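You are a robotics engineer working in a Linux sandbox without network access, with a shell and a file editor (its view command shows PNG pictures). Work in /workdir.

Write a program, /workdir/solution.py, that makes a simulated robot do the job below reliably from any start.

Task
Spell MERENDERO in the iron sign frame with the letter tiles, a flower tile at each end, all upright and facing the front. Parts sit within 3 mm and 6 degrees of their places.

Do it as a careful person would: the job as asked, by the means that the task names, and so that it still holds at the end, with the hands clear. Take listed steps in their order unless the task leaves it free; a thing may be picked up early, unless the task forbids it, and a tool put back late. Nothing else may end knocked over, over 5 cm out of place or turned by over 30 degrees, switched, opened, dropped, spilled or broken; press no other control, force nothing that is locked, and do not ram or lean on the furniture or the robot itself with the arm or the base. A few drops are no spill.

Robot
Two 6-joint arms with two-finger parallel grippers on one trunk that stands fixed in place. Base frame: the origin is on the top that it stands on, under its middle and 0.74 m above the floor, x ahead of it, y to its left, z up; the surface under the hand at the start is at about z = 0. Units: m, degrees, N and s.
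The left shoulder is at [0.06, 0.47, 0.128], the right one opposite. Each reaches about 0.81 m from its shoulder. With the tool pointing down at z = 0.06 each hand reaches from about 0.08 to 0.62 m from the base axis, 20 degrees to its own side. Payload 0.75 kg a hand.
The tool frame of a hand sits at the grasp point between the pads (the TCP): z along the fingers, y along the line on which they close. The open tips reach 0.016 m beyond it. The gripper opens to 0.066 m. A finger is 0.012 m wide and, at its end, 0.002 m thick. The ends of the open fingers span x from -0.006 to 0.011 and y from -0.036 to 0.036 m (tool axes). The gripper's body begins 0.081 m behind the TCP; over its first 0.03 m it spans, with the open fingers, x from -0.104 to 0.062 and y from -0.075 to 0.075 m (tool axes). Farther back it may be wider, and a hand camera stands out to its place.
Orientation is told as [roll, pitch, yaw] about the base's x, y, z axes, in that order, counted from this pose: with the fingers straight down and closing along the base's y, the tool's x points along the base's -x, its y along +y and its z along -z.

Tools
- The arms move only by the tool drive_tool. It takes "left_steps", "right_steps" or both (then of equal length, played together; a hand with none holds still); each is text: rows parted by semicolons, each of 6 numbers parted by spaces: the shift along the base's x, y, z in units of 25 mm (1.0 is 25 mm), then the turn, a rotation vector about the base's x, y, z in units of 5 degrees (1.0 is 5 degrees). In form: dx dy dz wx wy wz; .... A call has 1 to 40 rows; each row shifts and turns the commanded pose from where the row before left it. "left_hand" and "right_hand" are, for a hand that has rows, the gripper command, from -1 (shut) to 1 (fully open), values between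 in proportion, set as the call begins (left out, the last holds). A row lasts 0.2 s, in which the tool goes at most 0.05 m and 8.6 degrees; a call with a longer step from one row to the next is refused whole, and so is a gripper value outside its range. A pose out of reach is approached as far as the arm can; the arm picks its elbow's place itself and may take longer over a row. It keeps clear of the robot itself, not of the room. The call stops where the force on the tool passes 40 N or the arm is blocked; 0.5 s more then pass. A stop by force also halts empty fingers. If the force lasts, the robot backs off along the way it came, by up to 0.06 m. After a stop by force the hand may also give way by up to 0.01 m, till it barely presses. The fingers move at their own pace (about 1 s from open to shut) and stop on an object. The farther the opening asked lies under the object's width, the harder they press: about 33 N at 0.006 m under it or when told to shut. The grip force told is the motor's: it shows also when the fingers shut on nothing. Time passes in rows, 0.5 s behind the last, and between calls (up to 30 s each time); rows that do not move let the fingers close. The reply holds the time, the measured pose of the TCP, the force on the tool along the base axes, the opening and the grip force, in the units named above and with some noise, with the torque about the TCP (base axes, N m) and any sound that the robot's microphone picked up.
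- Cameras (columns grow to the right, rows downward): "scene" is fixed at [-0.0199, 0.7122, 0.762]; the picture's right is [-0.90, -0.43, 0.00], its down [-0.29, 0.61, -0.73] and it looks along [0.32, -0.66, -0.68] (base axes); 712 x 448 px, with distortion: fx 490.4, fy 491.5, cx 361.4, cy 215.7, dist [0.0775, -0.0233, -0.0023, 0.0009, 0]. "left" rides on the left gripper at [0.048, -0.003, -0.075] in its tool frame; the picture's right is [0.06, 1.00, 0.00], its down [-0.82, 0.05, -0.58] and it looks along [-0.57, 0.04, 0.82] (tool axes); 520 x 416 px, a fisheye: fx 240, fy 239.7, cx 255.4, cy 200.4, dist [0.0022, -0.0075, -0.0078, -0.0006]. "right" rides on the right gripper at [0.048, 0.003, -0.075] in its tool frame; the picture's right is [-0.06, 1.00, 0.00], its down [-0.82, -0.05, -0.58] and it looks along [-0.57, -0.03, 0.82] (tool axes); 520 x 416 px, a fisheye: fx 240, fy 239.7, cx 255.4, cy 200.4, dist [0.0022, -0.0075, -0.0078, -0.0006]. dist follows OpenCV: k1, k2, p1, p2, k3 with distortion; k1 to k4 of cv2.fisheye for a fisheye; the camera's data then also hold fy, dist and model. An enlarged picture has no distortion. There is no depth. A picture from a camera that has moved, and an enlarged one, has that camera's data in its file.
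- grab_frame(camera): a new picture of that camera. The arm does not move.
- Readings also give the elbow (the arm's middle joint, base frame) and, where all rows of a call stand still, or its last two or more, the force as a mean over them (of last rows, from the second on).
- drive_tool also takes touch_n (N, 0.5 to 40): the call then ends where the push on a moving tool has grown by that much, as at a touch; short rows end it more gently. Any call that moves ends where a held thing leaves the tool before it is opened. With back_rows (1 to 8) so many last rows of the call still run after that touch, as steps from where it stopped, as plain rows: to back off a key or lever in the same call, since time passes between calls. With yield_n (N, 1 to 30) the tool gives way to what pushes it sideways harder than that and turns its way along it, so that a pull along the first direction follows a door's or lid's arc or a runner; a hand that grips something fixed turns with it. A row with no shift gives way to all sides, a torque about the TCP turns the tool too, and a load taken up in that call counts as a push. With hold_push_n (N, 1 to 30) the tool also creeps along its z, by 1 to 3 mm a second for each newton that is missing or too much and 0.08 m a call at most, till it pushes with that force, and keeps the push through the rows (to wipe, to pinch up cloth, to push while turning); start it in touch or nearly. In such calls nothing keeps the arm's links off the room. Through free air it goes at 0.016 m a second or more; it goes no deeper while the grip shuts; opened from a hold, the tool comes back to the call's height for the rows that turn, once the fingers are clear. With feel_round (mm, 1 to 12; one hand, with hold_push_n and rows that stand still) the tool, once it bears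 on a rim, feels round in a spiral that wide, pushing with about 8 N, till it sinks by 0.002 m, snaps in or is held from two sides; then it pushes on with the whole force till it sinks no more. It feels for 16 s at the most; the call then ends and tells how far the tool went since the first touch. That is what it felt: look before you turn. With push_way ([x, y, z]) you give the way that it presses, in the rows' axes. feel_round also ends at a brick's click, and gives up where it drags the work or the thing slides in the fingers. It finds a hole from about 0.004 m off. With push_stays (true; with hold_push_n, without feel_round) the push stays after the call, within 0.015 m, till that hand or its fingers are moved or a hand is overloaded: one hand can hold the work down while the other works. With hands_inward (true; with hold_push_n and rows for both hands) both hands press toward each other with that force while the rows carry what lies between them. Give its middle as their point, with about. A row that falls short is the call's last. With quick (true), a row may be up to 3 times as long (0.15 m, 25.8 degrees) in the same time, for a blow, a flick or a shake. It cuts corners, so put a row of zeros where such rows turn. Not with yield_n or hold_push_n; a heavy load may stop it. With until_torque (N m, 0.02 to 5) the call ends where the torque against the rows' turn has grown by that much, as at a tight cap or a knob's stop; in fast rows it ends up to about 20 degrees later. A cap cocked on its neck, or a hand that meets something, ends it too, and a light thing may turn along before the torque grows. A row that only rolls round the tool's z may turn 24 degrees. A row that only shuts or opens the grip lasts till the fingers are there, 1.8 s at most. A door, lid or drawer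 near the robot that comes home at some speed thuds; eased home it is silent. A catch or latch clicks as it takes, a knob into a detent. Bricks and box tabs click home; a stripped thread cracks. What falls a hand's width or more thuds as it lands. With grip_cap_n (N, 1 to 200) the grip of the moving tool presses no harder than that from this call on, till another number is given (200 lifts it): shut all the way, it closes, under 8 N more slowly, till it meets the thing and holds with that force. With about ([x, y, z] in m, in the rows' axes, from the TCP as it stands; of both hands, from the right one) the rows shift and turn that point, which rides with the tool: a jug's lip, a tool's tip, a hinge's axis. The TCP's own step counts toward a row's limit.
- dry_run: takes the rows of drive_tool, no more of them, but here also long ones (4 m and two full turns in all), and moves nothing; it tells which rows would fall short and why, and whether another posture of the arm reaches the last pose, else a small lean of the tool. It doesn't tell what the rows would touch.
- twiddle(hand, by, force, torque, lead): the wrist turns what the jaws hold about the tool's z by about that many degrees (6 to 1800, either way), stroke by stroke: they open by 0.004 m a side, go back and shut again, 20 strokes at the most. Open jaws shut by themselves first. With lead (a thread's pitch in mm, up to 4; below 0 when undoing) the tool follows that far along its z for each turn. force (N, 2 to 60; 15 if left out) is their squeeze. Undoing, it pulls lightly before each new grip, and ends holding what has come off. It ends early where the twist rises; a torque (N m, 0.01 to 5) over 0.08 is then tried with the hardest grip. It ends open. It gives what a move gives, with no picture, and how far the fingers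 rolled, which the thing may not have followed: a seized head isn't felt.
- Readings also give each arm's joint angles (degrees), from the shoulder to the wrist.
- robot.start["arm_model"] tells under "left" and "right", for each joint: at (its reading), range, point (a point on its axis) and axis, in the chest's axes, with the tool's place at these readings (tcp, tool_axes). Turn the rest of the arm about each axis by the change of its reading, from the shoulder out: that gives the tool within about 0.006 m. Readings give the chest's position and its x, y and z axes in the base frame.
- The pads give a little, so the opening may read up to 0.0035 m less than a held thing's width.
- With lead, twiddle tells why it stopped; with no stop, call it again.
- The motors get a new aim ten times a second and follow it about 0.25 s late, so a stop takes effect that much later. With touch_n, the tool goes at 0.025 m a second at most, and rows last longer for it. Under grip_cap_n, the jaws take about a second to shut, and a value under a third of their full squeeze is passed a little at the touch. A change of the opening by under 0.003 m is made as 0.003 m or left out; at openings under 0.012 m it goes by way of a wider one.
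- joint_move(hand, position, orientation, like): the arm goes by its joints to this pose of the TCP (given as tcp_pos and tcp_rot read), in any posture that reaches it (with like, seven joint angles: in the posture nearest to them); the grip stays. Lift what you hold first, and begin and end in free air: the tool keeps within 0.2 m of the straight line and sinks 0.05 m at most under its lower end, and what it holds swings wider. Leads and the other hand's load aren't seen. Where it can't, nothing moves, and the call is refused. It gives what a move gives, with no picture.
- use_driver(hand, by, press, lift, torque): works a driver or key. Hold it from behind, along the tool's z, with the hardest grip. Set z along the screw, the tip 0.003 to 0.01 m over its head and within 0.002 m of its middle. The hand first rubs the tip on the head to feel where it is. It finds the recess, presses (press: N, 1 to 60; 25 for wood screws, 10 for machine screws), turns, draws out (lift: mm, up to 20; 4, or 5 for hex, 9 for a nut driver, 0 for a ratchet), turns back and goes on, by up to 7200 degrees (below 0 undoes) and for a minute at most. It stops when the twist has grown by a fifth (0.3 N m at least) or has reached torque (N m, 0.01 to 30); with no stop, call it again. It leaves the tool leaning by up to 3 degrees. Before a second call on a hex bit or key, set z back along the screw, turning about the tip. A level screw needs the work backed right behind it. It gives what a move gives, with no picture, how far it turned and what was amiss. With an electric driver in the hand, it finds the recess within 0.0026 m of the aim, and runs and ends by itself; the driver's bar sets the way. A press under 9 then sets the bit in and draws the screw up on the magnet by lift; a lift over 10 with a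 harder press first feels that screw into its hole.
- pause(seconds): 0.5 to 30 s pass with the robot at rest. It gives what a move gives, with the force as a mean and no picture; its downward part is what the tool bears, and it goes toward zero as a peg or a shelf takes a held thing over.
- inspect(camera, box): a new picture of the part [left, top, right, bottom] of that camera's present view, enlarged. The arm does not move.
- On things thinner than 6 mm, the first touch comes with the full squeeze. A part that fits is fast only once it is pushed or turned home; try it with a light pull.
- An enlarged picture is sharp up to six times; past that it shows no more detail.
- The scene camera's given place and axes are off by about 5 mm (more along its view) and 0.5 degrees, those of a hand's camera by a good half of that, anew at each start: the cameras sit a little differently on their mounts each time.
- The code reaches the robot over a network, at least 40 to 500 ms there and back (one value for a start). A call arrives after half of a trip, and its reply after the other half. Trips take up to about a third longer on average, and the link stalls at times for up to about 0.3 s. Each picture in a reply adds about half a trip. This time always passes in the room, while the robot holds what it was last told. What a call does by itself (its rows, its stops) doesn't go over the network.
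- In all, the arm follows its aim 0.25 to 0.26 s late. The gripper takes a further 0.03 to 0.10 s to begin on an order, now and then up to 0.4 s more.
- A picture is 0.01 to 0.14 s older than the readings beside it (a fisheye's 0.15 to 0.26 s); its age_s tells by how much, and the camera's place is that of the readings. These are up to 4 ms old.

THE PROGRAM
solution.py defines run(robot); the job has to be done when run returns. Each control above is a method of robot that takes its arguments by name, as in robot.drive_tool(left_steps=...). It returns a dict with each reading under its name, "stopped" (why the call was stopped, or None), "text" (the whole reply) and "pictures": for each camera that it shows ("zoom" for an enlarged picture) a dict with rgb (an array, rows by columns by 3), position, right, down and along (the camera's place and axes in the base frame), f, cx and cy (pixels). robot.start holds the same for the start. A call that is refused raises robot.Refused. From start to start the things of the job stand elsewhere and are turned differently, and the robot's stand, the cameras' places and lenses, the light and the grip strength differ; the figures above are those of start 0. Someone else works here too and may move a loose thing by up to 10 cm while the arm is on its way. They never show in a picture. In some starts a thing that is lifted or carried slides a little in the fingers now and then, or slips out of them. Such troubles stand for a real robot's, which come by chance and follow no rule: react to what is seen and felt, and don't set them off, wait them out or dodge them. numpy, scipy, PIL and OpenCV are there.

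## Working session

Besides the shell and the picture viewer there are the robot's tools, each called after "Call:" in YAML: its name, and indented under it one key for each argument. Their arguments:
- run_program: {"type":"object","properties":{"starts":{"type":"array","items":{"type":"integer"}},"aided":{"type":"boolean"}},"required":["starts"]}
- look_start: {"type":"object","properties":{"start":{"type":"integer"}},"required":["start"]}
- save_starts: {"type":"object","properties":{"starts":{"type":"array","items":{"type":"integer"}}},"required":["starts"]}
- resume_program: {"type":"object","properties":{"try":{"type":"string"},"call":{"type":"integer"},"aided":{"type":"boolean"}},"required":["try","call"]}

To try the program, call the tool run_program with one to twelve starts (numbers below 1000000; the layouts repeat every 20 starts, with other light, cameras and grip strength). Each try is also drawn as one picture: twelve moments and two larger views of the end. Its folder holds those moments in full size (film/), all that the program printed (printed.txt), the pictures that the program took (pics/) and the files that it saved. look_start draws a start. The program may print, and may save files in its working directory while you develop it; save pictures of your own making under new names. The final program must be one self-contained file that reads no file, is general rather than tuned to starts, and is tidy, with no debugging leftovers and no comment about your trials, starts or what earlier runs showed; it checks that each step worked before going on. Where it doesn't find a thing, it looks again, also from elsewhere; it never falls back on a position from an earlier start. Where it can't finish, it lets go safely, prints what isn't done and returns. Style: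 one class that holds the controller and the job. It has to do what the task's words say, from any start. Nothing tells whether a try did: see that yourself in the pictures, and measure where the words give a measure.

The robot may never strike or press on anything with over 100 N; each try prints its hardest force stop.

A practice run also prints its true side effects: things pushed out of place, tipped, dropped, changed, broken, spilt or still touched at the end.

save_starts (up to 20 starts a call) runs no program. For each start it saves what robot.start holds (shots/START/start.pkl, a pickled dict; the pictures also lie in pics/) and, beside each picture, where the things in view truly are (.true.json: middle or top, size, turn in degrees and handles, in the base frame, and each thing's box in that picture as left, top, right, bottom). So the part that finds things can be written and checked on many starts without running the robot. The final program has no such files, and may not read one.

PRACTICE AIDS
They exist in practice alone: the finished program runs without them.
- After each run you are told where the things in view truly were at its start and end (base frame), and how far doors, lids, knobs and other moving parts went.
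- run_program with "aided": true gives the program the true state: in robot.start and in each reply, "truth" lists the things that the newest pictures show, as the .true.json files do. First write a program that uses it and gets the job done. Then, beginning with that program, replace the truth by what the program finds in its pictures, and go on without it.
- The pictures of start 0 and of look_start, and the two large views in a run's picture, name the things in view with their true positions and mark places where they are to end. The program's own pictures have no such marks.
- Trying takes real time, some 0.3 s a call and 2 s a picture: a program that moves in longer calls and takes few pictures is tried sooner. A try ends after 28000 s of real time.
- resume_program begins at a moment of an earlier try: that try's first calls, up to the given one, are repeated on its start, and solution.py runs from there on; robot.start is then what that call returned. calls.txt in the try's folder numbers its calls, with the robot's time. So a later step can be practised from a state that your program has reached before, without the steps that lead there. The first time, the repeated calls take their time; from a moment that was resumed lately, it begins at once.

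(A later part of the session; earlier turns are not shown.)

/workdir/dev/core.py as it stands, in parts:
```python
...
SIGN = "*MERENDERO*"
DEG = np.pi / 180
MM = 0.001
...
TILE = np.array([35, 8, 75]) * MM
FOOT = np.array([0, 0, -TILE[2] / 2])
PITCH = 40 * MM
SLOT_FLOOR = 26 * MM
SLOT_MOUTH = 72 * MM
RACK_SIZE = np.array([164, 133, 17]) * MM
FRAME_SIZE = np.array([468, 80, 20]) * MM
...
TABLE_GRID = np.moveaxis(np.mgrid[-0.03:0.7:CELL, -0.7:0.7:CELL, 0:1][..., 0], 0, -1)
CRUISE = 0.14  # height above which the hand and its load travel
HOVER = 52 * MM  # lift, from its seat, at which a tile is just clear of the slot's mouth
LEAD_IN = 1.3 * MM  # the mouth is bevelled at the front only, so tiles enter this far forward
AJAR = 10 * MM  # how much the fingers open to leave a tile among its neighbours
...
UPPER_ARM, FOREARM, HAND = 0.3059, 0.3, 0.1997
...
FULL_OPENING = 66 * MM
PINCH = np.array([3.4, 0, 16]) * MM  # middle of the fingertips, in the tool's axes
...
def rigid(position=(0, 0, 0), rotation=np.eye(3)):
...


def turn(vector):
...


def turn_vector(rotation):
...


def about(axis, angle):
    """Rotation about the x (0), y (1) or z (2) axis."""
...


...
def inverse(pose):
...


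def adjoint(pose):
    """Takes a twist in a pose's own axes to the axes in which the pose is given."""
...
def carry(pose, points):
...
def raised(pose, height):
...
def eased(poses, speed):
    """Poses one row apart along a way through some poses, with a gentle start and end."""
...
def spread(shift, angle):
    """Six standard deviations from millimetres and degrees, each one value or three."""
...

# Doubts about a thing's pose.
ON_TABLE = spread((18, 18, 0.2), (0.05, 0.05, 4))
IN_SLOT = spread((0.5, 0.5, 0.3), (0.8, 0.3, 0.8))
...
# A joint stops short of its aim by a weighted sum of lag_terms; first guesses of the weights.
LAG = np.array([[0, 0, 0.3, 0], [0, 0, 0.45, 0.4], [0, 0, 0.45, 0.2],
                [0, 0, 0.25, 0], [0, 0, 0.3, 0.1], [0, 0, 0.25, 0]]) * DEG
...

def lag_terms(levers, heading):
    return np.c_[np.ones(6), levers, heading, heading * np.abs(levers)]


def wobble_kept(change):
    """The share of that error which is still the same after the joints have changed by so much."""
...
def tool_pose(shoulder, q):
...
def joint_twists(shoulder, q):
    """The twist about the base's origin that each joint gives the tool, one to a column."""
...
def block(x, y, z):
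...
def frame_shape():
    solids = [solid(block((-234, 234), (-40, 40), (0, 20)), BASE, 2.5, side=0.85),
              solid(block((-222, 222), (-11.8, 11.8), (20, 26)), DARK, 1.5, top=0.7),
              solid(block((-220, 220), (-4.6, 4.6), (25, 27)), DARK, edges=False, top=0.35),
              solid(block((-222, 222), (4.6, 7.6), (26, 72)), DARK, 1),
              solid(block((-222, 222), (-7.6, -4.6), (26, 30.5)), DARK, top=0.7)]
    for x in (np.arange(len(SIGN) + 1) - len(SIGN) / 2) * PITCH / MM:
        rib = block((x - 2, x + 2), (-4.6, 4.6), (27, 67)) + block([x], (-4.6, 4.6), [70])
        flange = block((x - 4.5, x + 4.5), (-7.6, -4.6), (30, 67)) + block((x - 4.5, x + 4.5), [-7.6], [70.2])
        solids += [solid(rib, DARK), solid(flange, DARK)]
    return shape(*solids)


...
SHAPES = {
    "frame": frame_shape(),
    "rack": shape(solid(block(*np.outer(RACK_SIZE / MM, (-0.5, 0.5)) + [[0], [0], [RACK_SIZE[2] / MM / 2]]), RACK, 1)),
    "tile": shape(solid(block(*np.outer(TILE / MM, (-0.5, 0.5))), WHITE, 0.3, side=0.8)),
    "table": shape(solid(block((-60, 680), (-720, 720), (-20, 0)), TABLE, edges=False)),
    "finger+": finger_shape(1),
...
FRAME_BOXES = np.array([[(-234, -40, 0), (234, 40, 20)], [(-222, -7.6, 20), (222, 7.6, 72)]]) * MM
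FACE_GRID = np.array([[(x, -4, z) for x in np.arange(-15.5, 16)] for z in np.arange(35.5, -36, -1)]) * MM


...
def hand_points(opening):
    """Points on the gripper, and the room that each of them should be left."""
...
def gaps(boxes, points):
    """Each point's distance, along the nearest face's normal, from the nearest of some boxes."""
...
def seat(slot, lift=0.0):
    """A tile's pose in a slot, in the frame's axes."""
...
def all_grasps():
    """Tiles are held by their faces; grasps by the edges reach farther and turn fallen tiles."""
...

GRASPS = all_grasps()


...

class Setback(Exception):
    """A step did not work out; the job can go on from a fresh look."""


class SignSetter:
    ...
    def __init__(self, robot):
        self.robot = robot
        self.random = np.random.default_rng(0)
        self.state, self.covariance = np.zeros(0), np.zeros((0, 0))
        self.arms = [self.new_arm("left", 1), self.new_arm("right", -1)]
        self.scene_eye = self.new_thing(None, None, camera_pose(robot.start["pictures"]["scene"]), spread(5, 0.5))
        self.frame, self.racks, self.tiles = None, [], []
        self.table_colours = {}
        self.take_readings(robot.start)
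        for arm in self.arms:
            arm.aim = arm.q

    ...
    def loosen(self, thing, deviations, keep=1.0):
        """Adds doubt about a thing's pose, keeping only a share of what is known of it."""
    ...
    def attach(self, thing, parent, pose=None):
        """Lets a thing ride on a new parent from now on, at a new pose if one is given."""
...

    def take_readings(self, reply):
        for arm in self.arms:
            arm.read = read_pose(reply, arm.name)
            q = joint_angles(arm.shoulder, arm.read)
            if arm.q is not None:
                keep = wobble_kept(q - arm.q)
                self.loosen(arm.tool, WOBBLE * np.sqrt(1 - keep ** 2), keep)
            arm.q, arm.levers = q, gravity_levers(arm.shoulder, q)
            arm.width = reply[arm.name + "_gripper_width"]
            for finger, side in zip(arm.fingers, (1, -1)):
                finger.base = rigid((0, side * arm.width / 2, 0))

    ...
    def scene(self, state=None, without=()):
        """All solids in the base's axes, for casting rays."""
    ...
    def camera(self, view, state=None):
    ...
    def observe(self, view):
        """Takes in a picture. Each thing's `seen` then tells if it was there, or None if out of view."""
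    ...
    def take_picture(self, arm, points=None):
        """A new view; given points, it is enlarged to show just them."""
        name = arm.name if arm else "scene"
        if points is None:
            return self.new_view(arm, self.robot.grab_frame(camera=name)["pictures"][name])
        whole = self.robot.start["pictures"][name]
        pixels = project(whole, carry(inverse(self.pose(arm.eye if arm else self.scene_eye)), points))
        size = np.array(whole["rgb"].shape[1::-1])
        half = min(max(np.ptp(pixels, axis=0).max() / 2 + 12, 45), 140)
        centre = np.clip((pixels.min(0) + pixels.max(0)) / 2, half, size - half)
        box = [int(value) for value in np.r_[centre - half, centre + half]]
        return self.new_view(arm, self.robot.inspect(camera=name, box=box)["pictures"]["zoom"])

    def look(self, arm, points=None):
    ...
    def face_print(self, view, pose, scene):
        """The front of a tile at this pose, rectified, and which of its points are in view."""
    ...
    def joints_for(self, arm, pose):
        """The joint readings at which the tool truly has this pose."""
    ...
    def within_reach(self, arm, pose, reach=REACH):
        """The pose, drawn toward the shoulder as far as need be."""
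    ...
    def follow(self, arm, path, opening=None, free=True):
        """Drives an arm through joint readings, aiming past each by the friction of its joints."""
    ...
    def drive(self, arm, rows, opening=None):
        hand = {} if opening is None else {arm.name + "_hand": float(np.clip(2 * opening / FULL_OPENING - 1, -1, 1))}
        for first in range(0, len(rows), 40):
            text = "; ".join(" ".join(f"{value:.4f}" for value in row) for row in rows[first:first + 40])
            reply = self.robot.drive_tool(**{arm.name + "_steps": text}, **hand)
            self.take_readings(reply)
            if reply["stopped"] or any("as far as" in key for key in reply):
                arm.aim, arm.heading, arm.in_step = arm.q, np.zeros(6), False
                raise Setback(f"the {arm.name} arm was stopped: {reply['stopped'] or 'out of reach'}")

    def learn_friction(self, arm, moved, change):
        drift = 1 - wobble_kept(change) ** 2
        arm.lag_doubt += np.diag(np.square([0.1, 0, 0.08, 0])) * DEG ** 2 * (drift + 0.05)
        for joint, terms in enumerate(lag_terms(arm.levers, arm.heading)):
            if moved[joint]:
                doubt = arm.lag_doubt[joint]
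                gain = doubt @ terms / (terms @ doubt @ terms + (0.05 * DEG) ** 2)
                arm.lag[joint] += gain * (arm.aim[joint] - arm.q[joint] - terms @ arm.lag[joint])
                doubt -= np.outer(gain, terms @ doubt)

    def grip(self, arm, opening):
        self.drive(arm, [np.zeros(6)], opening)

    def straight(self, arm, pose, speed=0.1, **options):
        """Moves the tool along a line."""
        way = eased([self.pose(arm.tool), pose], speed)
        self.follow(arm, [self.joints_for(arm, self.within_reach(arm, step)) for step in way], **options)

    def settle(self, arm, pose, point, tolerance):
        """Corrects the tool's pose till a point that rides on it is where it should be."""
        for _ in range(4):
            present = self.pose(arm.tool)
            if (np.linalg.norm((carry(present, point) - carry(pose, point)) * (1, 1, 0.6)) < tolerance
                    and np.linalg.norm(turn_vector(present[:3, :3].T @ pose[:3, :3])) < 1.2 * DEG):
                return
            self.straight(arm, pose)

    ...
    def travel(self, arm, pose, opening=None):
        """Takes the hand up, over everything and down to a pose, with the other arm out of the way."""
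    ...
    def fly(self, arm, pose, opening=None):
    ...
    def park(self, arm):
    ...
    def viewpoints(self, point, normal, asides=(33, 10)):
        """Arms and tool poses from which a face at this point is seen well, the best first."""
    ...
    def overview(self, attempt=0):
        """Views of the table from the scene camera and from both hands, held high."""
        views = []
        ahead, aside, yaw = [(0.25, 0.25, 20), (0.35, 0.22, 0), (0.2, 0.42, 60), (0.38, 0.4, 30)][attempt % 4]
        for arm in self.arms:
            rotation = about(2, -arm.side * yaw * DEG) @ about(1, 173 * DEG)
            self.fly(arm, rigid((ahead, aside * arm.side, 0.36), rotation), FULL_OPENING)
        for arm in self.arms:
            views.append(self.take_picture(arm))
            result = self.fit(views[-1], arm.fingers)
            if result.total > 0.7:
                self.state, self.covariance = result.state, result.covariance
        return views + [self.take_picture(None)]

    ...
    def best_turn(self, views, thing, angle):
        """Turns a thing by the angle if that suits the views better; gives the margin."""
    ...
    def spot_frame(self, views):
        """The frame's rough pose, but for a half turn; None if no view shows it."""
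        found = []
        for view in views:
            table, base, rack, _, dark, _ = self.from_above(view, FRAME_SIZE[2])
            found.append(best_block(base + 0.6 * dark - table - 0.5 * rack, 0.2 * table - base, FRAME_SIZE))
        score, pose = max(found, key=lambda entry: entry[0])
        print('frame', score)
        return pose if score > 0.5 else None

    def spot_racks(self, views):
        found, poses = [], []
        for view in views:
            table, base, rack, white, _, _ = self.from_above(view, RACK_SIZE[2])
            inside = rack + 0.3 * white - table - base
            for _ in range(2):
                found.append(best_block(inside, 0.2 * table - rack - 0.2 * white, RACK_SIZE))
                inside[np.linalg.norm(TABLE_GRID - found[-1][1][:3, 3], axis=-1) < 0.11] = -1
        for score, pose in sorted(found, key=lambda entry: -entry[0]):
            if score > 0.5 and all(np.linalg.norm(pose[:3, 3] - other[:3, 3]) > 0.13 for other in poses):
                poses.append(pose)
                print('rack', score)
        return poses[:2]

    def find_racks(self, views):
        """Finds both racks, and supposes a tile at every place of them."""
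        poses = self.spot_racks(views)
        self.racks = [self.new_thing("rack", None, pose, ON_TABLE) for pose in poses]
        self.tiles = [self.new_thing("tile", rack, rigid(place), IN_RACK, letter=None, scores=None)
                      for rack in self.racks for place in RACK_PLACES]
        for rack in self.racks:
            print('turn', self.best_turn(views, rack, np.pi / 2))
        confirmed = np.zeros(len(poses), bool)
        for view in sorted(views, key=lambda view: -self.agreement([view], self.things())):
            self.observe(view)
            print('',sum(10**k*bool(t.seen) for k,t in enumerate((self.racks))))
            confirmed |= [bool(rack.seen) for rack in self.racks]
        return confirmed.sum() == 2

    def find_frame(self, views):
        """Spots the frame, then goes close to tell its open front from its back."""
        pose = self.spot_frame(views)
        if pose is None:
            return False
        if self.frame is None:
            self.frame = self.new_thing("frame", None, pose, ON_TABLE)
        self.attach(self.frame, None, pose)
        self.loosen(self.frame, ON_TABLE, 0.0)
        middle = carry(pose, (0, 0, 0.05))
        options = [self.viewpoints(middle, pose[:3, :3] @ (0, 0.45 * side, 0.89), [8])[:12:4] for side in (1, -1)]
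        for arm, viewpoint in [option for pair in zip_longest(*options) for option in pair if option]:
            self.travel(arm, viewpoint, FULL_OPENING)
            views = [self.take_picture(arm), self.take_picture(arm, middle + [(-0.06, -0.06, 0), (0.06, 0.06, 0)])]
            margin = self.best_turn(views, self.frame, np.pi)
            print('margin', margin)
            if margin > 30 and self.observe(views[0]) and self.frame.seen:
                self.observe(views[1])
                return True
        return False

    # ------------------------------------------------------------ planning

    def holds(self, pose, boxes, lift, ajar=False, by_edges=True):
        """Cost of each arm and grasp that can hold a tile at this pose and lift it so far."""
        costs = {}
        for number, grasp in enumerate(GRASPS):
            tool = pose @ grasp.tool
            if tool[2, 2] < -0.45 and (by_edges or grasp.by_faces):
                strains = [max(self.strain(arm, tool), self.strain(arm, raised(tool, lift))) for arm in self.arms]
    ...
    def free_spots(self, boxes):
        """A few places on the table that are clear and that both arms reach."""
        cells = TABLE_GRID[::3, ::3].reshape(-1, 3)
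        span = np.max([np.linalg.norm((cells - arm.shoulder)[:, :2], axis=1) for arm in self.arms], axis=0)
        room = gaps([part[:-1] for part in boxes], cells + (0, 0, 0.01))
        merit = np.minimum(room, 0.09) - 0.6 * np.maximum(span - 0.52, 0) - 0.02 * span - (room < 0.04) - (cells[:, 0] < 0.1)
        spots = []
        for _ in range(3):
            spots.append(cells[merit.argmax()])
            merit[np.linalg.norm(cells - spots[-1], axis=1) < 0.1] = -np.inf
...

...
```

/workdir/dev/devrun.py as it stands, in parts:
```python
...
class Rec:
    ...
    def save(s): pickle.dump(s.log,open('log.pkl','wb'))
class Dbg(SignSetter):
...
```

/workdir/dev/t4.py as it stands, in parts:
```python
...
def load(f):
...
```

```bash
cd /workdir/dev; cat > edit1.py <<'E'
import re
s=open('core.py').read()
def rep(a,b,n=1):
    global s
    assert s.count(a)>=1,a
    assert n!=1 or s.count(a)==1,(a,s.count(a))
    s=s.replace(a,b)
def between(a,b,new):
    global s
    i=s.index(a); j=s.index(b,i) if b else len(s)
    s=s[:i]+new+s[j:]
rep("SLOT_FLOOR = 26 * MM\nSLOT_MOUTH = 72 * MM\n","SLOT_FLOOR = 28 * MM\n")
rep("HOVER = 52 * MM  # lift, from its seat, at which a tile is just clear of the slot's mouth",
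    "HOVER = 51 * MM  # lift, from its seat, at which a tile is just clear of the slot's mouth\nENTERED = 37 * MM  # lift below which a tile must be inside the slot")
rep("block((-220, 220), (-4.6, 4.6), (25, 27))","block((-220, 220), (-4.6, 4.6), (26, 28))")
rep("(-4.6, 4.6), (27, 67))","(-4.6, 4.6), (28, 67))")
between("LAG = np.array(","def lag_terms","""LAG = np.array([[0, 0, 0.15, 0], [0, -1.25, 0.2, 0.7], [0, -0.5, 0.25, 0],
                [0, -0.3, 0.15, 0], [0, -0.6, 0.18, 0], [0, 0, 0.17, 0]]) * DEG
LAG_SPREAD = np.outer([0.4, 1, 1, 0.6, 0.6, 0.5], [0.15, 0.4, 0.12, 0.15]) * DEG
JITTER = 0.7 * MM  # scatter of the wrist round its aim


""")
rep("""FACE_GRID = np.array([[(x, -4, z) for x in np.arange(-15.5, 16)] for z in np.arange(35.5, -36, -1)]) * MM
""","")
between("    def learn_friction","    def grip(",'''    def learn_friction(self, arm, moved, change):
        arm.lag_doubt += np.diag(np.square([0.03, 0, 0.02, 0])) * DEG ** 2 * (1.05 - wobble_kept(change) ** 2)
        wrist = carry(tool_pose(arm.shoulder, arm.q), (0, 0, -HAND))
        slopes = adjoint(rigid(-wrist)) @ joint_twists(arm.shoulder, arm.q)
        scatter = np.minimum(JITTER * np.linalg.norm(np.linalg.pinv(slopes)[:, :3], axis=1), DEG) + 0.07 * DEG
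        for joint, terms in enumerate(lag_terms(arm.levers, arm.heading)):
            if moved[joint]:
                doubt = arm.lag_doubt[joint]
                gain = doubt @ terms / (terms @ doubt @ terms + scatter[joint] ** 2)
                arm.lag[joint] += gain * (arm.aim[joint] - arm.q[joint] - terms @ arm.lag[joint])
                doubt -= np.outer(gain, terms @ doubt)

''')
rep("class Setback(Exception):",'''# ---------------------------------------------------------------- letters

ALPHABET = "MERNDO*"
GLYPH_ART = """
............ ............ ............ ............ ............ ............ .....++.....
............ +#####++#+.. ............ ++++....+++. .+#####+.... ............ .....++.....
.++.....+++. .+##+....#.. .+##++##+... .+##+....#.. ..##+++##+.. ..+#+.+##... ....+##+....
.###...+##+. .+##.....+.. .+##...##+.. .+###+...#.. ..##...+##+. .+##....##.. .+########+.
.++#...###.. .+##........ .+##...##+.. .+++##...#.. ..##....###. .##.....##+. .+###++###+.
.+.#+..+##.. .+##+..+.... .+##...##+.. .++.###..#.. ..##....###. .##.....+##. .+#+####+#+.
.+.##.#.+#.. .+###++#.... .+##++###... .++..##+.#.. ..##....###. .##.....+##. +##########+
.+..##+.+#.. .+##+..#.... .+##+###.... .++..+##+#.. ..##....###. .##.....+##. +##########+
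.+..##..+#.. .+##+....... .+##.+##+... .++...+###.. ..##....###. .##.....##+. .+#+####+#+.
.#..+#..##+. .+##+....... .+##..+##+.. .++....###.. ..##....##+. .+#+....##.. .+###++###+.
.+......+++. .+##+....++. .+##...###.. .++.....##.. ..##...+##+. ..+#...+#+.. .+########+.
............ .+##+++++++. +###+..+##++ ++++.....#.. .+##+++#+... ....++++.... ....+##+....
............ ++++++++++.. ............ ............ ............ ............ .....++.....
............ ............ ............ ............ ............ ............ .....++.....
"""
GLYPHS = [cv2.resize(np.float32([["#+.".index(mark) for mark in row] for row in GLYPH_ART.split()[k::len(ALPHABET)]]),
                     None, fx=2, fy=2) for k in range(len(ALPHABET))]
FACE_GRID = np.array([[(x, -4, z) for x in np.arange(-14.5, 15)] for z in np.arange(16.5, -17, -1)]) * MM


def likenesses(face):
    """How well the middle of a tile's face, at one pixel to the millimetre, matches each glyph."""
    grey = cv2.GaussianBlur(np.ascontiguousarray(face).mean(2), (0, 0), 0.7)
    return np.array([cv2.matchTemplate(grey, glyph, cv2.TM_CCOEFF_NORMED).max() for glyph in GLYPHS])


class Setback(Exception):''')
rep("        self.frame, self.racks, self.tiles = None, [], []\n","        self.frame, self.racks, self.tiles = None, [], []\n        self.at_rest = True\n")
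rep('''        name = arm.name if arm else "scene"
''','''        name = arm.name if arm else "scene"
        if not self.at_rest:
            self.take_readings(self.robot.pause(seconds=0.5))
            self.at_rest = True
''')
rep("    def take_readings(self, reply):\n","    def take_readings(self, reply):\n        self.at_rest = False\n")
rep("""        half = min(max(np.ptp(pixels, axis=0).max() / 2 + 12, 45), 140)""","""        half = min(max(np.ptp(pixels, axis=0).max() / 2 + 12, 45), 140 if arm else 200)""")
between("    def straight(","    def settle(",'''    def straight(self, arm, *poses, speed=0.1, **options):
        """Moves the tool along lines through some poses."""
        way = eased([self.pose(arm.tool), *poses], speed)
        self.follow(arm, [self.joints_for(arm, self.within_reach(arm, step)) for step in way], **options)

''')
rep("        for _ in range(4):\n            present","        for _ in range(3):\n            present")
rep("< 1.2 * DEG):","< 1.5 * DEG):")
rep("""self.fly(arm, rigid((ahead, aside * arm.side, 0.36), rotation), FULL_OPENING)""","""self.fly(arm, rigid((ahead, aside * arm.side, 0.36), rotation), FULL_OPENING)""")
rep("""        hand = {} if opening is None else {""","""        hand = {} if opening is None or arm.held else {""")
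rep("letter=None, scores=None)","scores=np.zeros(len(ALPHABET)), slot=None)")
rep("            print('',sum(10**k*bool(t.seen) for k,t in enumerate((self.racks))))\n","")
rep("            print('turn', self.best_turn(views, rack, np.pi / 2))","            self.best_turn(views, rack, np.pi / 2)")
rep("                print('rack', score)\n","")
rep("        print('frame', score)\n","")
between("    # ------------------------------------------------------------ planning",None,'''    # ------------------------------------------------------------ reading the tiles

    def read(self, view, tile):
        """Reads the face that a tile shows in a view; a blank face must be its back."""
        pose = self.pose(tile)
        if carry(inverse(pose), self.camera(view)[:3, 3])[1] > 0:
            pose = pose @ HALF_TURN
        face, clear, sharpness = self.face_print(view, pose, self.scene())
        if not tile.seen or clear.mean() < 0.97 or sharpness < 0.6:
            return
        scores = likenesses(face)
        if np.log(face.mean(2) + 8).std() < 0.1:
            self.relabel(tile, pose @ HALF_TURN)
        elif scores.max() > max(LEGIBLE, tile.scores.max()):
            self.relabel(tile, pose)
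            tile.scores = scores

    def relabel(self, tile, pose):
        self.attach(tile, tile.parent, pose)

    def read_tiles(self):
        """Looks at the racks from close by, from more sides if need be, till the sign's tiles are known."""
        for attempt in range(8):
            for rack in self.racks:
                unread = [tile for tile in self.tiles if tile.parent is rack and tile.scores.max() < LEGIBLE]
                if unread and not self.letters():
                    poses = np.array([self.pose(tile) for tile in unread])
                    fronts = -poses[:, :3, 1]
                    front = fronts[np.argmax(fronts @ fronts.sum(0))] * (1 if attempt % 4 < 3 else -1)
                    self.view_tiles(unread, front, attempt // 2)
        if not self.letters():
            raise Setback("not all tiles could be read")
        needed = self.letters()
        self.tiles = [tile for tile in self.tiles if tile.scores.max() > LEGIBLE]
        for tile, letter in needed:
            tile.letter = letter

    def view_tiles(self, tiles, front, attempt):
        points = np.vstack([carry(self.pose(tile), SHAPES["tile"].corners[0]) for tile in tiles])
        options = self.viewpoints(points.mean(0), front) or self.viewpoints(points.mean(0), -front)
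        if options:
            arm, viewpoint = options[5 * attempt % len(options)]
            self.travel(arm, viewpoint, FULL_OPENING)
            self.look(arm)
            view = self.look(arm, points)
            for tile in tiles:
                self.read(view, tile)

    def letters(self):
        """Pairs of a tile and its letter that make up the sign; none if some are missing."""
        scores = np.array([[tile.scores[ALPHABET.index(letter)] for letter in SIGN] for tile in self.tiles])
        rows, columns = linear_sum_assignment(-scores)
        pairs = [(self.tiles[row], SIGN[column]) for row, column in zip(rows, columns)]
        sure = all(tile.scores.max() > LEGIBLE and ALPHABET[tile.scores.argmax()] == letter for tile, letter in pairs)
        return pairs if sure and len(pairs) == len(SIGN) else []

    # ------------------------------------------------------------ planning

    def hold_cost(self, arm, grasp, pose, boxes, lift, opening):
        """How awkward it is to hold a tile at this pose and to lift it so far; infinite if impossible."""
        tool = pose @ grasp.tool
        if tool[2, 2] > -0.45:
            return np.inf
        strain = self.strain(arm, tool)
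        strain = max(strain, self.strain(arm, raised(tool, lift))) if strain < np.inf else strain
        if strain < np.inf:
            points, room = hand_points(opening)
            if (gaps(boxes, carry(tool, points)) > room + 0.5 * MM).all():
                return grasp.cost + strain
        return np.inf

    def holds(self, choices, pose, boxes):
        """For each choice of arm and grasp, the cost of taking up or putting down a tile at this pose."""
        return np.array([self.hold_cost(arm, grasp, pose, boxes, 0.03, grasp.opening) for arm, grasp in choices])

    def slot_holds(self, choices, slot, boxes):
        """For each choice, the cost of setting a tile in a slot, and at which lift it is let go."""
        costs, lifts, frame = np.full(len(choices), np.inf), np.zeros(len(choices)), self.pose(self.frame)
        for k, (arm, grasp) in enumerate(choices):
            for lifts[k] in np.array([1, 8, 15, 22]) * MM:
                pose = frame @ seat(slot, lifts[k])
                costs[k] = self.hold_cost(arm, grasp, pose, boxes, HOVER - lifts[k], grasp.width + AJAR) + lifts[k] / 0.01
                if costs[k] < np.inf:
                    break
        return costs, lifts

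    def free_spots(self, boxes):
        """A few places on the table that are clear and that both arms reach."""
        cells = TABLE_GRID[::3, ::3].reshape(-1, 3)
        span = np.max([np.linalg.norm((cells - arm.shoulder)[:, :2], axis=1) for arm in self.arms], axis=0)
        room = gaps([part[:-1] for part in boxes], cells + (0, 0, 0.01))
        merit = np.minimum(room, 0.09) - 0.6 * np.maximum(span - 0.52, 0) - 0.02 * span - (room < 0.04) - (cells[:, 0] < 0.1)
        spots = []
        for _ in range(3):
            spots.append(cells[merit.argmax()])
            merit[np.linalg.norm(cells - spots[-1], axis=1) < 0.1] = -np.inf
        return spots

    def plan(self, tile):
        """A tile's next move: the arm, the grasp, and the goal, its slot or a rest on the way there."""
        boxes = self.boxes(without=tile)
        choices = [(arm, grasp) for arm in self.arms for grasp in GRASPS]
        holders = [(arm, self.present_grasp(arm)) for arm in self.arms if arm.held is tile]
        here = np.r_[np.full(len(choices), np.inf), 0] if holders else self.holds(choices, self.pose(tile), boxes)
        choices += holders
        costs, lifts = self.slot_holds(choices, tile.slot, boxes)
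        goals, rests = [Record(lift=lift, pose=None) for lift in lifts], []
        for tips in ([0], [np.pi / 2, -np.pi / 2], [], []):
            if min(here + costs) < RELAY + 3 * len(rests) ** 0.5 or np.inf in (min(here), min(costs)):
                break
            for rank, spot in enumerate(self.free_spots(boxes)):
                for tip in tips:
                    for yaw in np.arange(0, 360, 30) * DEG:
                        pose = rigid(spot + (0, 0, TILE[1 if tip else 2] / 2), about(2, yaw) @ about(0, tip))
                        rests.append((pose, RELAY + rank / 2, self.holds(choices, pose, boxes)))
            onward = costs[:len(costs) - len(holders)].copy()
            for pose, penalty, holds in rests:
                totals = holds + penalty + min(holds[:len(onward)] + onward)
                for k in np.flatnonzero(totals < costs):
                    costs[k], goals[k] = totals[k], Record(pose=pose)
        best = np.argmin(here + costs)
        return (*choices[best], goals[best]) if here[best] + costs[best] < np.inf else None

    def present_grasp(self, arm):
        tool = inverse(self.pose(arm.held)) @ self.pose(arm.tool)
        return Record(**{**vars(arm.grasp), "tool": tool, "cost": 0})

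    def schedule(self):
        """Shares out the free slots among like tiles. Gives the tiles, those that need most reach first."""
        tiles = [tile for tile in self.tiles if tile.letter and tile.parent is not self.frame]
        slots = [slot for slot in range(len(SIGN))
                 if not any(tile.parent is self.frame and tile.slot == slot for tile in self.tiles)]
        choices, boxes = [(arm, grasp) for arm in self.arms for grasp in GRASPS], self.boxes()
        theres = [self.slot_holds(choices, slot, boxes)[0] for slot in slots]
        costs, spans = np.full((len(tiles), len(slots)), 1e6), np.zeros((len(tiles), len(slots)))
        for row, tile in enumerate(tiles):
            here = self.holds(choices, self.pose(tile), self.boxes(without=tile))
            for column, (slot, there) in enumerate(zip(slots, theres)):
                if SIGN[slot] == tile.letter:
                    direct, relayed = min(here + there), min(min(here) + min(there) + RELAY, 100)
                    arm = choices[np.argmin(here + there if direct < relayed else there)][0]
                    costs[row, column] = min(direct, relayed)
                    spans[row, column] = np.linalg.norm(carry(self.pose(self.frame), seat(slot)[:3, 3]) - arm.shoulder)
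        pairs = sorted(zip(*linear_sum_assignment(costs)), key=lambda pair: -spans[pair])
        for row, column in pairs:
            tiles[row].slot = slots[column]
        return [tiles[row] for row, _ in pairs]

    # ------------------------------------------------------------ handling tiles

    def pick(self, arm, tile, grasp):
        self.travel(arm, raised(self.pose(tile) @ grasp.tool, 0.045), grasp.opening)
        self.look(arm)
        if not tile.seen:
            raise Setback("a tile is not where it was")
        self.straight(arm, self.pose(tile) @ grasp.tool)
        self.look(arm)
        self.settle(arm, self.pose(tile) @ grasp.tool, PINCH, 2 * MM)
        self.grip(arm, 0)
        if abs(arm.width - grasp.width + MM) > 3.5 * MM:
            self.grip(arm, grasp.opening)
            raise Setback("the fingers missed a tile")
        held = inverse(self.pose(arm.tool)) @ self.pose(tile)
        closing = grasp.tool[:3, 1]
        held[:3, :3] = turn(np.cross(held[:3, :3] @ closing, (0, 1, 0))) @ held[:3, :3]
        held[1, 3] = 0
        self.attach(tile, arm.tool, self.pose(arm.tool) @ held)
        squeezed = np.abs(closing)
        self.loosen(tile, spread(0.5, 0.8), np.r_[1 - squeezed, squeezed])
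        arm.held, arm.grasp = tile, grasp
        self.straight(arm, raised(self.pose(arm.tool), 0.025), free=False)

    def carrying(self, arm, pose):
        """The tool's pose that puts the held tile at this pose."""
        return pose @ inverse(self.pose(arm.held)) @ self.pose(arm.tool)

    def doubt_load(self, arm, shift, angle):
        """Allows for the held tile's having slid between the fingers."""
        squeezed = np.abs(arm.grasp.tool[:3, 1])
        self.loosen(arm.held, spread(shift * (1 - squeezed) + 0.1, angle * squeezed + 0.2))

    def check_load(self, arm):
        """Measures the held tile's pose from the hand and from afar."""
        tile = arm.held
        around = carry(self.pose(tile), block((-0.03, 0.03), (-0.03, 0.03), (-0.09, 0.04)))
        views = [self.take_picture(arm, around), self.take_picture(None, around)]
        self.doubt_load(arm, 1, 1.5)
        self.observe(views[0])
        seen = tile.seen, self.frame.seen
        self.observe(views[1])
        self.note('load', seen, tile.seen, self.frame.seen, arm.width)

    def let_go(self, arm, parent, pose, deviations, opening):
        tile, arm.held = arm.held, None
        self.attach(tile, parent, pose)
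        self.loosen(tile, deviations, 0.0)
        self.grip(arm, opening)
        self.straight(arm, raised(self.pose(arm.tool), 0.05))

    def put_down(self, arm, pose):
        """Rests the held tile on the table."""
        tile = arm.held
        self.travel(arm, self.carrying(arm, raised(pose, 0.03)))
        self.doubt_load(arm, 1, 1.5)
        self.look(arm)
        self.check_load(arm)
        self.straight(arm, self.carrying(arm, raised(pose, 0.008)))
        self.settle(arm, self.carrying(arm, raised(pose, 0.008)), PINCH, 4 * MM)
        self.straight(arm, self.carrying(arm, raised(pose, -2.5 * MM)), speed=0.03, free=False)
        self.note('down', (self.pose(tile)[:3, 3] - pose[:3, 3]) / MM, turn_vector(pose[:3, :3].T @ self.pose(tile)[:3, :3]) / DEG)
        pose = rigid(np.r_[self.pose(tile)[:2, 3], pose[2, 3]], pose[:3, :3])
        level = np.abs(pose[2, :3])
        self.let_go(arm, None, pose, spread(1.5 - 1.4 * level, 0.2 + 1.5 * level), arm.grasp.opening)
        self.look(arm)
        self.note('stood', tile.seen)

    def insert(self, arm, release):
        """Lowers the held tile into its slot and lets it go."""
        tile = arm.held

        def goal(lift, forward=0.0):
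            return self.carrying(arm, self.pose(self.frame) @ rigid((0, -forward, 0)) @ seat(tile.slot, lift))

        def offset():
            return carry(inverse(self.pose(self.frame) @ seat(tile.slot)) @ self.pose(tile), FOOT) - FOOT

        self.travel(arm, goal(0.09, LEAD_IN))
        self.loosen(self.frame, spread((1, 1, 0), (0, 0, 0.2)))
        self.doubt_load(arm, 1, 1.5)
        self.look(arm)
        if not self.frame.seen or not tile.seen:
            raise Setback("the frame or the held tile is not where it was")
        for _ in range(6):
            self.straight(arm, goal(HOVER + 8 * MM, LEAD_IN), goal(HOVER, LEAD_IN))
            self.check_load(arm)
            self.note('hover', offset() / MM)
            if np.linalg.norm(offset()[:2] + (0, LEAD_IN)) > 3 * MM:
                self.straight(arm, goal(HOVER, LEAD_IN))
                self.note('again', offset() / MM)
            self.straight(arm, goal(HOVER - 3 * MM, LEAD_IN), goal(ENTERED - 3 * MM, LEAD_IN), speed=0.025, free=False)
            self.note('in', offset() / MM)
            if offset()[2] > ENTERED:
                self.straight(arm, goal(ENTERED + 2 * MM, LEAD_IN), goal(ENTERED - 7 * MM, LEAD_IN), speed=0.02, free=False)
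                self.note('in2', offset() / MM)
            if offset()[2] < ENTERED:
                break
        else:
            raise Setback("a tile does not enter its slot")
        self.straight(arm, goal(release), speed=0.04, free=False)
        self.note('seat', offset() / MM)
        self.let_go(arm, self.frame, self.pose(self.frame) @ seat(tile.slot), IN_SLOT, arm.grasp.width + AJAR)
        self.look(arm)
        self.note('seated', tile.seen)

    def note(self, *words):
        pass

    # ------------------------------------------------------------ the job

    def survey(self, attempt):
        views = self.overview(attempt)
        if not self.find_racks(views) or not self.find_frame(views):
            raise Setback("the racks or the frame were not found")
        self.read_tiles()

    def set_tiles(self):
        for tile in self.schedule():
            while tile.parent is not self.frame:
                move = self.plan(tile)
                if move is None:
                    raise Setback("no way is found to bring a tile to its slot")
                arm, grasp, goal = move
                self.note('MOVE', tile.letter, tile.slot, arm.name, [k for k, g in enumerate(GRASPS) if g is grasp], goal.pose is None)
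                if arm.held is None:
                    self.pick(arm, tile, grasp)
                if goal.pose is None:
                    self.insert(arm, goal.lift)
                else:
                    self.put_down(arm, goal.pose)

    def run(self):
        self.survey(0)
        self.set_tiles()
        for arm in self.arms:
            self.park(arm)
''')
rep("scores=np.zeros(len(ALPHABET)), slot=None)","scores=np.zeros(len(ALPHABET)), letter=None, slot=None)")
rep("# Doubts about a thing's pose.","HALF_TURN = rigid(rotation=about(2, np.pi))\n\n# Doubts about a thing's pose.")
rep("FACE_GRID = np","LEGIBLE = 0.68  # least likeness at which a glyph counts as read\nFACE_GRID = np")
rep("GRASPS = all_grasps()","GRASPS = all_grasps()\nRELAY = 4  # cost of resting a tile on the table to change the arm or the grasp")
rep("            print('margin', margin)\n","            self.note('margin', margin)\n")
open('core.py','w').write(s)
E
python3 edit1.py; cat > t16.py <<'E'
from dbg import *
P=pickle.load(open('../runs/008_start7/faces.pkl','rb'))
for p,c,s in P:
    f=p[19:53,1:31]; print(likenesses(f),likenesses(f[::-1,::-1]),np.log(f.mean(2)+8).std())
E
python3 t16.py
cat >> devrun.py <<'E'
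    def note(s,*w):
        print('c%d'%(len(s.robot.log)-1),*w,s.truthinfo() if w[0] in('load','seated','stood') else '')
    def truthinfo(s):
        T=s.robot.truth
        if not T or not hasattr(s,'cur'): return ''
        p=s.pose(s.cur)[:3,3]; ts=[t for t in T if 'tile' in t['name']]
        if not ts: return ''
        t=min(ts,key=lambda t:np.linalg.norm(t['centre']-p))
        return 'true-est(frame axes) %s tilt %s'%((t['centre']-p)@s.pose(s.frame)[:3,:3]/MM,t['tilt'])
    def plan(s,tile):
        s.cur=tile; t=time.time(); r=super().plan(tile); print('plan %.1fs'%(time.time()-t)); return r
E
cat > ../solution.py <<'E'
import sys; sys.path.insert(0,'/workdir/dev')
from devrun import *
def run(robot):
    R=Rec(robot); S=Dbg(R)
    try: S.run()
    except Exception: traceback.print_exc(file=sys.stdout)
    finally: R.save()
E
df -h /workdir | tail -1; du -sh ../runs/008_start7
```

```text
[0.55 0.31 0.54 0.96 0.46 0.39 0.45] [0.62 0.25 0.54 0.85 0.39 0.39 0.45] 0.2703072
[0.46 0.29 0.46 0.38 0.78 0.97 0.51] [0.45 0.35 0.47 0.41 0.78 0.95 0.51] 0.28020075
[0.22 0.95 0.58 0.29 0.41 0.3  0.33] [0.47 0.06 0.45 0.34 0.52 0.35 0.33] 0.29119337
[0.48 0.56 0.93 0.45 0.66 0.47 0.53] [0.6  0.47 0.76 0.56 0.65 0.5  0.53] 0.25430745
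[0.51 0.26 0.54 0.41 0.34 0.42 0.89] [0.54 0.32 0.54 0.5  0.41 0.45 0.89] 0.22983325
[0.45 0.37 0.56 0.41 0.32 0.39 0.88] [0.54 0.25 0.51 0.47 0.4  0.42 0.88] 0.23440285
[0.95 0.15 0.5  0.55 0.42 0.52 0.55] [0.54 0.46 0.61 0.62 0.51 0.52 0.55] 0.27535072
[0.2  0.93 0.59 0.27 0.43 0.32 0.33] [0.46 0.08 0.45 0.37 0.55 0.39 0.33] 0.3013968
[0.47 0.42 0.65 0.44 0.96 0.82 0.47] [0.51 0.48 0.66 0.45 0.75 0.8  0.47] 0.31448418
[0.48 0.55 0.94 0.48 0.7  0.5  0.54] [0.59 0.49 0.79 0.57 0.62 0.51 0.54] 0.25341603
[0.24 0.87 0.57 0.3  0.4  0.35 0.41] [0.51 0.12 0.44 0.42 0.54 0.41 0.41] 0.25675517
[0.44 0.27 0.44 0.36 0.37 0.33 0.54] [0.4  0.13 0.42 0.28 0.24 0.32 0.54] 0.15507576
/dev/vda        252G  2.0G   80G   3% /
63M	../runs/008_start7
```

```bash
cd /workdir/dev; sed -i 's/^LEGIBLE = 0.68/LEGIBLE = 0.75/' core.py
```

```text
(no output)
```

Call:
run_program:
  starts: [7]
  aided: true

```text
start 7: the program ran to its end; ended at 500 s after 316 calls; force stops 0; side effects: none; picture: runs/010_start7/film.png
truly, at the start (base frame, m): iron sign frame middle [0.285, -0.077, 0.036], turned -80.0 degrees; flower tile middle [0.36, 0.275, 0.042], turned -90.0 degrees; letter tile middle [0.26, -0.363, 0.042], turned -90.0 degrees; letter tile middle [0.26, 0.223, 0.042], turned -90.0 degrees; letter tile middle [0.36, 0.327, 0.042], turned -90.0 degrees; letter tile middle [0.36, -0.415, 0.042], turned -90.0 degrees; letter tile middle [0.26, 0.327, 0.042], turned -90.0 degrees; letter tile middle [0.26, -0.467, 0.042], turned -90.0 degrees; letter tile middle [0.26, -0.415, 0.042], turned -90.0 degrees; letter tile middle [0.36, -0.363, 0.042], turned -90.0 degrees; letter tile middle [0.26, 0.275, 0.042], turned -90.0 degrees; flower tile middle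 [0.36, 0.223, 0.042], turned -90.0 degrees
truly, at the end (base frame, m): iron sign frame middle [0.285, -0.077, 0.036], turned -80.0 degrees; flower tile middle [0.321, -0.274, 0.066], turned -80.0 degrees; letter tile middle [0.258, 0.082, 0.066], turned -80.0 degrees; letter tile middle [0.265, 0.041, 0.066], turned -80.0 degrees; letter tile middle [0.272, 0.003, 0.066], turned -80.0 degrees; letter tile middle [0.278, -0.037, 0.066], turned -80.0 degrees; letter tile middle [0.285, -0.076, 0.066], turned -80.0 degrees; letter tile middle [0.293, -0.115, 0.066], turned -80.0 degrees; letter tile middle [0.3, -0.156, 0.066], turned -80.0 degrees; letter tile middle [0.307, -0.195, 0.066], turned -80.0 degrees; letter tile middle [0.314, -0.234, 0.066], turned -81.0 degrees; flower tile middle [0.25, 0.121, 0.066], turned -80.0 degrees
est(frame axes) [-0.01  0.29  0.44] tilt 0
plan 0.3s
c121 MOVE E 2 left [2] True 
c137 load (True, True) True True 0.0066 true-est(frame axes) [0.27 0.68 0.31] tilt 1
c137 hover [ 0.09 -0.89 49.15] 
c138 in [ 0.02 -0.41 34.62] 
c139 seat [0.39 0.47 0.47] 
c143 seated True true-est(frame axes) [1.58 1.6  0.46] tilt 0
plan 0.2s
c143 MOVE D 6 right [33] True 
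c159 load (True, True) True True 0.0066 true-est(frame axes) [ 0.33 -0.02 -4.51] tilt 1
c159 hover [-1.67 -1.18 46.88] 
c160 in [ 1.29  0.6  33.91] 
c161 seat [-0.75  1.03  4.38] 
c165 seated True true-est(frame axes) [-0.44  0.49  0.37] tilt 0
plan 0.3s
c165 MOVE * 0 left [2] True 
c181 load (True, False) True True 0.0066 true-est(frame axes) [0.49 1.58 0.12] tilt 1
c181 hover [ 0.66 -1.48 49.37] 
c182 in [ 0.38 -0.64 33.71] 
c183 seat [ 0.71  0.18 -0.04] 
c187 seated True true-est(frame axes) [0.88 1.44 0.54] tilt 0
plan 0.2s
c187 MOVE E 7 right [33] True 
c203 load (True, True) True True 0.0066 true-est(frame axes) [-0.64 -0.45 -1.78] tilt 2
c203 hover [-0.98 -1.01 49.1 ] 
c204 in [-0.09 -0.5  33.85] 
c205 seat [0.97 0.78 6.29] 
c209 seated True true-est(frame axes) [ 0.92 -0.09  0.4 ] tilt 0
plan 0.2s
c209 MOVE R 8 right [33] True 
c224 load (True, True) True True 0.0066 true-est(frame axes) [ 0.88 -1.36 -1.58] tilt 1
c224 hover [ 0.86 -1.39 50.86] 
c225 in [ 0.42 -0.61 34.34] 
c226 seat [0.33 0.15 1.13] 
c230 seated True true-est(frame axes) [ 0.64 -0.56  0.32] tilt 0
plan 3.0s
c230 MOVE O 9 left [2] False 
c244 load (True, False) True True 0.0066 true-est(frame axes) [-0.2   1.12 -0.22] tilt 0
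c246 down [-0.45 -0.6   0.04] [-0.37 -0.19  0.01] 
c250 stood True true-est(frame axes) [0.56 1.12 0.49] tilt 0
plan 0.2s
c250 MOVE O 9 right [33] True 
c266 load (True, True) True True 0.0066 true-est(frame axes) [ 0.37 -1.21 -1.02] tilt 1
c266 hover [-1.09 -3.12 51.22] 
c267 in [-0.49 -0.26 33.4 ] 
c268 seat [-0.15  0.5   1.  ] 
c272 seated True true-est(frame axes) [ 0.74 -0.67  0.2 ] tilt 0
plan 3.2s
c272 MOVE * 10 left [2] False 
c286 load (True, False) True True 0.0066 true-est(frame axes) [0.54 1.8  0.28] tilt 1
c288 down [ 2.59 -1.4  -0.3 ] [ 0.03 -0.22  0.28] 
c292 stood True true-est(frame axes) [0.61 0.99 0.5 ] tilt 0
plan 0.2s
c292 MOVE * 10 right [33] True 
c308 load (True, False) True True 0.0066 true-est(frame axes) [ 0.11 -2.05 -1.46] tilt 2
c308 hover [-1.85 -2.11 51.63] 
c309 in [-0.43 -0.09 33.71] 
c310 seat [0.47 0.57 3.32] 
c314 seated True true-est(frame axes) [ 1.08 -1.02  0.25] tilt 0
```

```bash
cd /workdir; cat runs/010_start7/printed.txt
```

```text
c13 margin 35.0 
plan 0.1s
c33 MOVE N 5 left [3] True 
c49 load (True, True) True True 0.0066 true-est(frame axes) [ 1.83  1.7  -0.78] tilt 1
c49 hover [ 0.16  0.14 54.13] 
c50 in [ 1.07 -0.71 34.11] 
c51 seat [ 0.42 -0.67  0.99] 
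c55 seated True true-est(frame axes) [0.62 0.2  0.2 ] tilt 0
plan 0.1s
c55 MOVE M 1 right [34] True 
c71 load (True, True) True True 0.0066 true-est(frame axes) [ 0.57  1.77 -1.34] tilt 2
c71 hover [-1.08 -1.27 53.91] 
c72 in [-0.66 -0.13 34.69] 
c73 seat [-0.88  0.48  1.22] 
c77 seated True true-est(frame axes) [0.1  2.6  0.44] tilt 0
plan 0.2s
c77 MOVE R 3 left [2] True 
c93 load (True, True) True True 0.0066 true-est(frame axes) [ 1.09  1.69 -0.41] tilt 1
c93 hover [-0.23 -0.89 48.91] 
c94 in [-0.25 -0.9  33.16] 
c95 seat [0.25 0.04 0.91] 
c99 seated True true-est(frame axes) [0.62 1.81 0.38] tilt 0
plan 0.2s
c99 MOVE E 4 right [33] True 
c115 load (True, True) True True 0.0066 true-est(frame axes) [-0.17  0.21 -1.24] tilt 1
c115 hover [-0.78 -0.79 50.68] 
c116 in [ 0.21 -0.31 34.44] 
c117 seat [0.2  0.06 3.35] 
c121 seated True true-est(frame axes) [-0.01  0.29  0.44] tilt 0
plan 0.3s
c121 MOVE E 2 left [2] True 
c137 load (True, True) True True 0.0066 true-est(frame axes) [0.27 0.68 0.31] tilt 1
c137 hover [ 0.09 -0.89 49.15] 
c138 in [ 0.02 -0.41 34.62] 
c139 seat [0.39 0.47 0.47] 
c143 seated True true-est(frame axes) [1.58 1.6  0.46] tilt 0
plan 0.2s
c143 MOVE D 6 right [33] True 
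c159 load (True, True) True True 0.0066 true-est(frame axes) [ 0.33 -0.02 -4.51] tilt 1
c159 hover [-1.67 -1.18 46.88] 
c160 in [ 1.29  0.6  33.91] 
c161 seat [-0.75  1.03  4.38] 
c165 seated True true-est(frame axes) [-0.44  0.49  0.37] tilt 0
plan 0.3s
c165 MOVE * 0 left [2] True 
c181 load (True, False) True True 0.0066 true-est(frame axes) [0.49 1.58 0.12] tilt 1
c181 hover [ 0.66 -1.48 49.37] 
c182 in [ 0.38 -0.64 33.71] 
c183 seat [ 0.71  0.18 -0.04] 
c187 seated True true-est(frame axes) [0.88 1.44 0.54] tilt 0
plan 0.2s
c187 MOVE E 7 right [33] True 
c203 load (True, True) True True 0.0066 true-est(frame axes) [-0.64 -0.45 -1.78] tilt 2
c203 hover [-0.98 -1.01 49.1 ] 
c204 in [-0.09 -0.5  33.85] 
c205 seat [0.97 0.78 6.29] 
c209 seated True true-est(frame axes) [ 0.92 -0.09  0.4 ] tilt 0
plan 0.2s
c209 MOVE R 8 right [33] True 
c224 load (True, True) True True 0.0066 true-est(frame axes) [ 0.88 -1.36 -1.58] tilt 1
c224 hover [ 0.86 -1.39 50.86] 
c225 in [ 0.42 -0.61 34.34] 
c226 seat [0.33 0.15 1.13] 
c230 seated True true-est(frame axes) [ 0.64 -0.56  0.32] tilt 0
plan 3.0s
c230 MOVE O 9 left [2] False 
c244 load (True, False) True True 0.0066 true-est(frame axes) [-0.2   1.12 -0.22] tilt 0
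c246 down [-0.45 -0.6   0.04] [-0.37 -0.19  0.01] 
c250 stood True true-est(frame axes) [0.56 1.12 0.49] tilt 0
plan 0.2s
c250 MOVE O 9 right [33] True 
c266 load (True, True) True True 0.0066 true-est(frame axes) [ 0.37 -1.21 -1.02] tilt 1
c266 hover [-1.09 -3.12 51.22] 
c267 in [-0.49 -0.26 33.4 ] 
c268 seat [-0.15  0.5   1.  ] 
c272 seated True true-est(frame axes) [ 0.74 -0.67  0.2 ] tilt 0
plan 3.2s
c272 MOVE * 10 left [2] False 
c286 load (True, False) True True 0.0066 true-est(frame axes) [0.54 1.8  0.28] tilt 1
c288 down [ 2.59 -1.4  -0.3 ] [ 0.03 -0.22  0.28] 
c292 stood True true-est(frame axes) [0.61 0.99 0.5 ] tilt 0
plan 0.2s
c292 MOVE * 10 right [33] True 
c308 load (True, False) True True 0.0066 true-est(frame axes) [ 0.11 -2.05 -1.46] tilt 2
c308 hover [-1.85 -2.11 51.63] 
c309 in [-0.43 -0.09 33.71] 
c310 seat [0.47 0.57 3.32] 
c314 seated True true-est(frame axes) [ 1.08 -1.02  0.25] tilt 0
```

View /workdir/runs/010_start7/film.png

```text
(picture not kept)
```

```bash
cd /workdir; cp dev/core.py dev/core_bak2.py
```

```text
(no output)
```

```bash
cd /workdir; cat > solution.py <<'E'
import sys; sys.path.insert(0,'/workdir/dev')
from devrun import *
def run(robot):
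    R=Rec(robot); S=Dbg(R); out=sys.stdout; sys.stdout=open('notes.txt','w',buffering=1)
    try: S.run()
    except Exception as e: traceback.print_exc(file=sys.stdout); print(repr(e),file=out)
    finally: R.save(); sys.stdout=out
E
```

```text
(no output)
```

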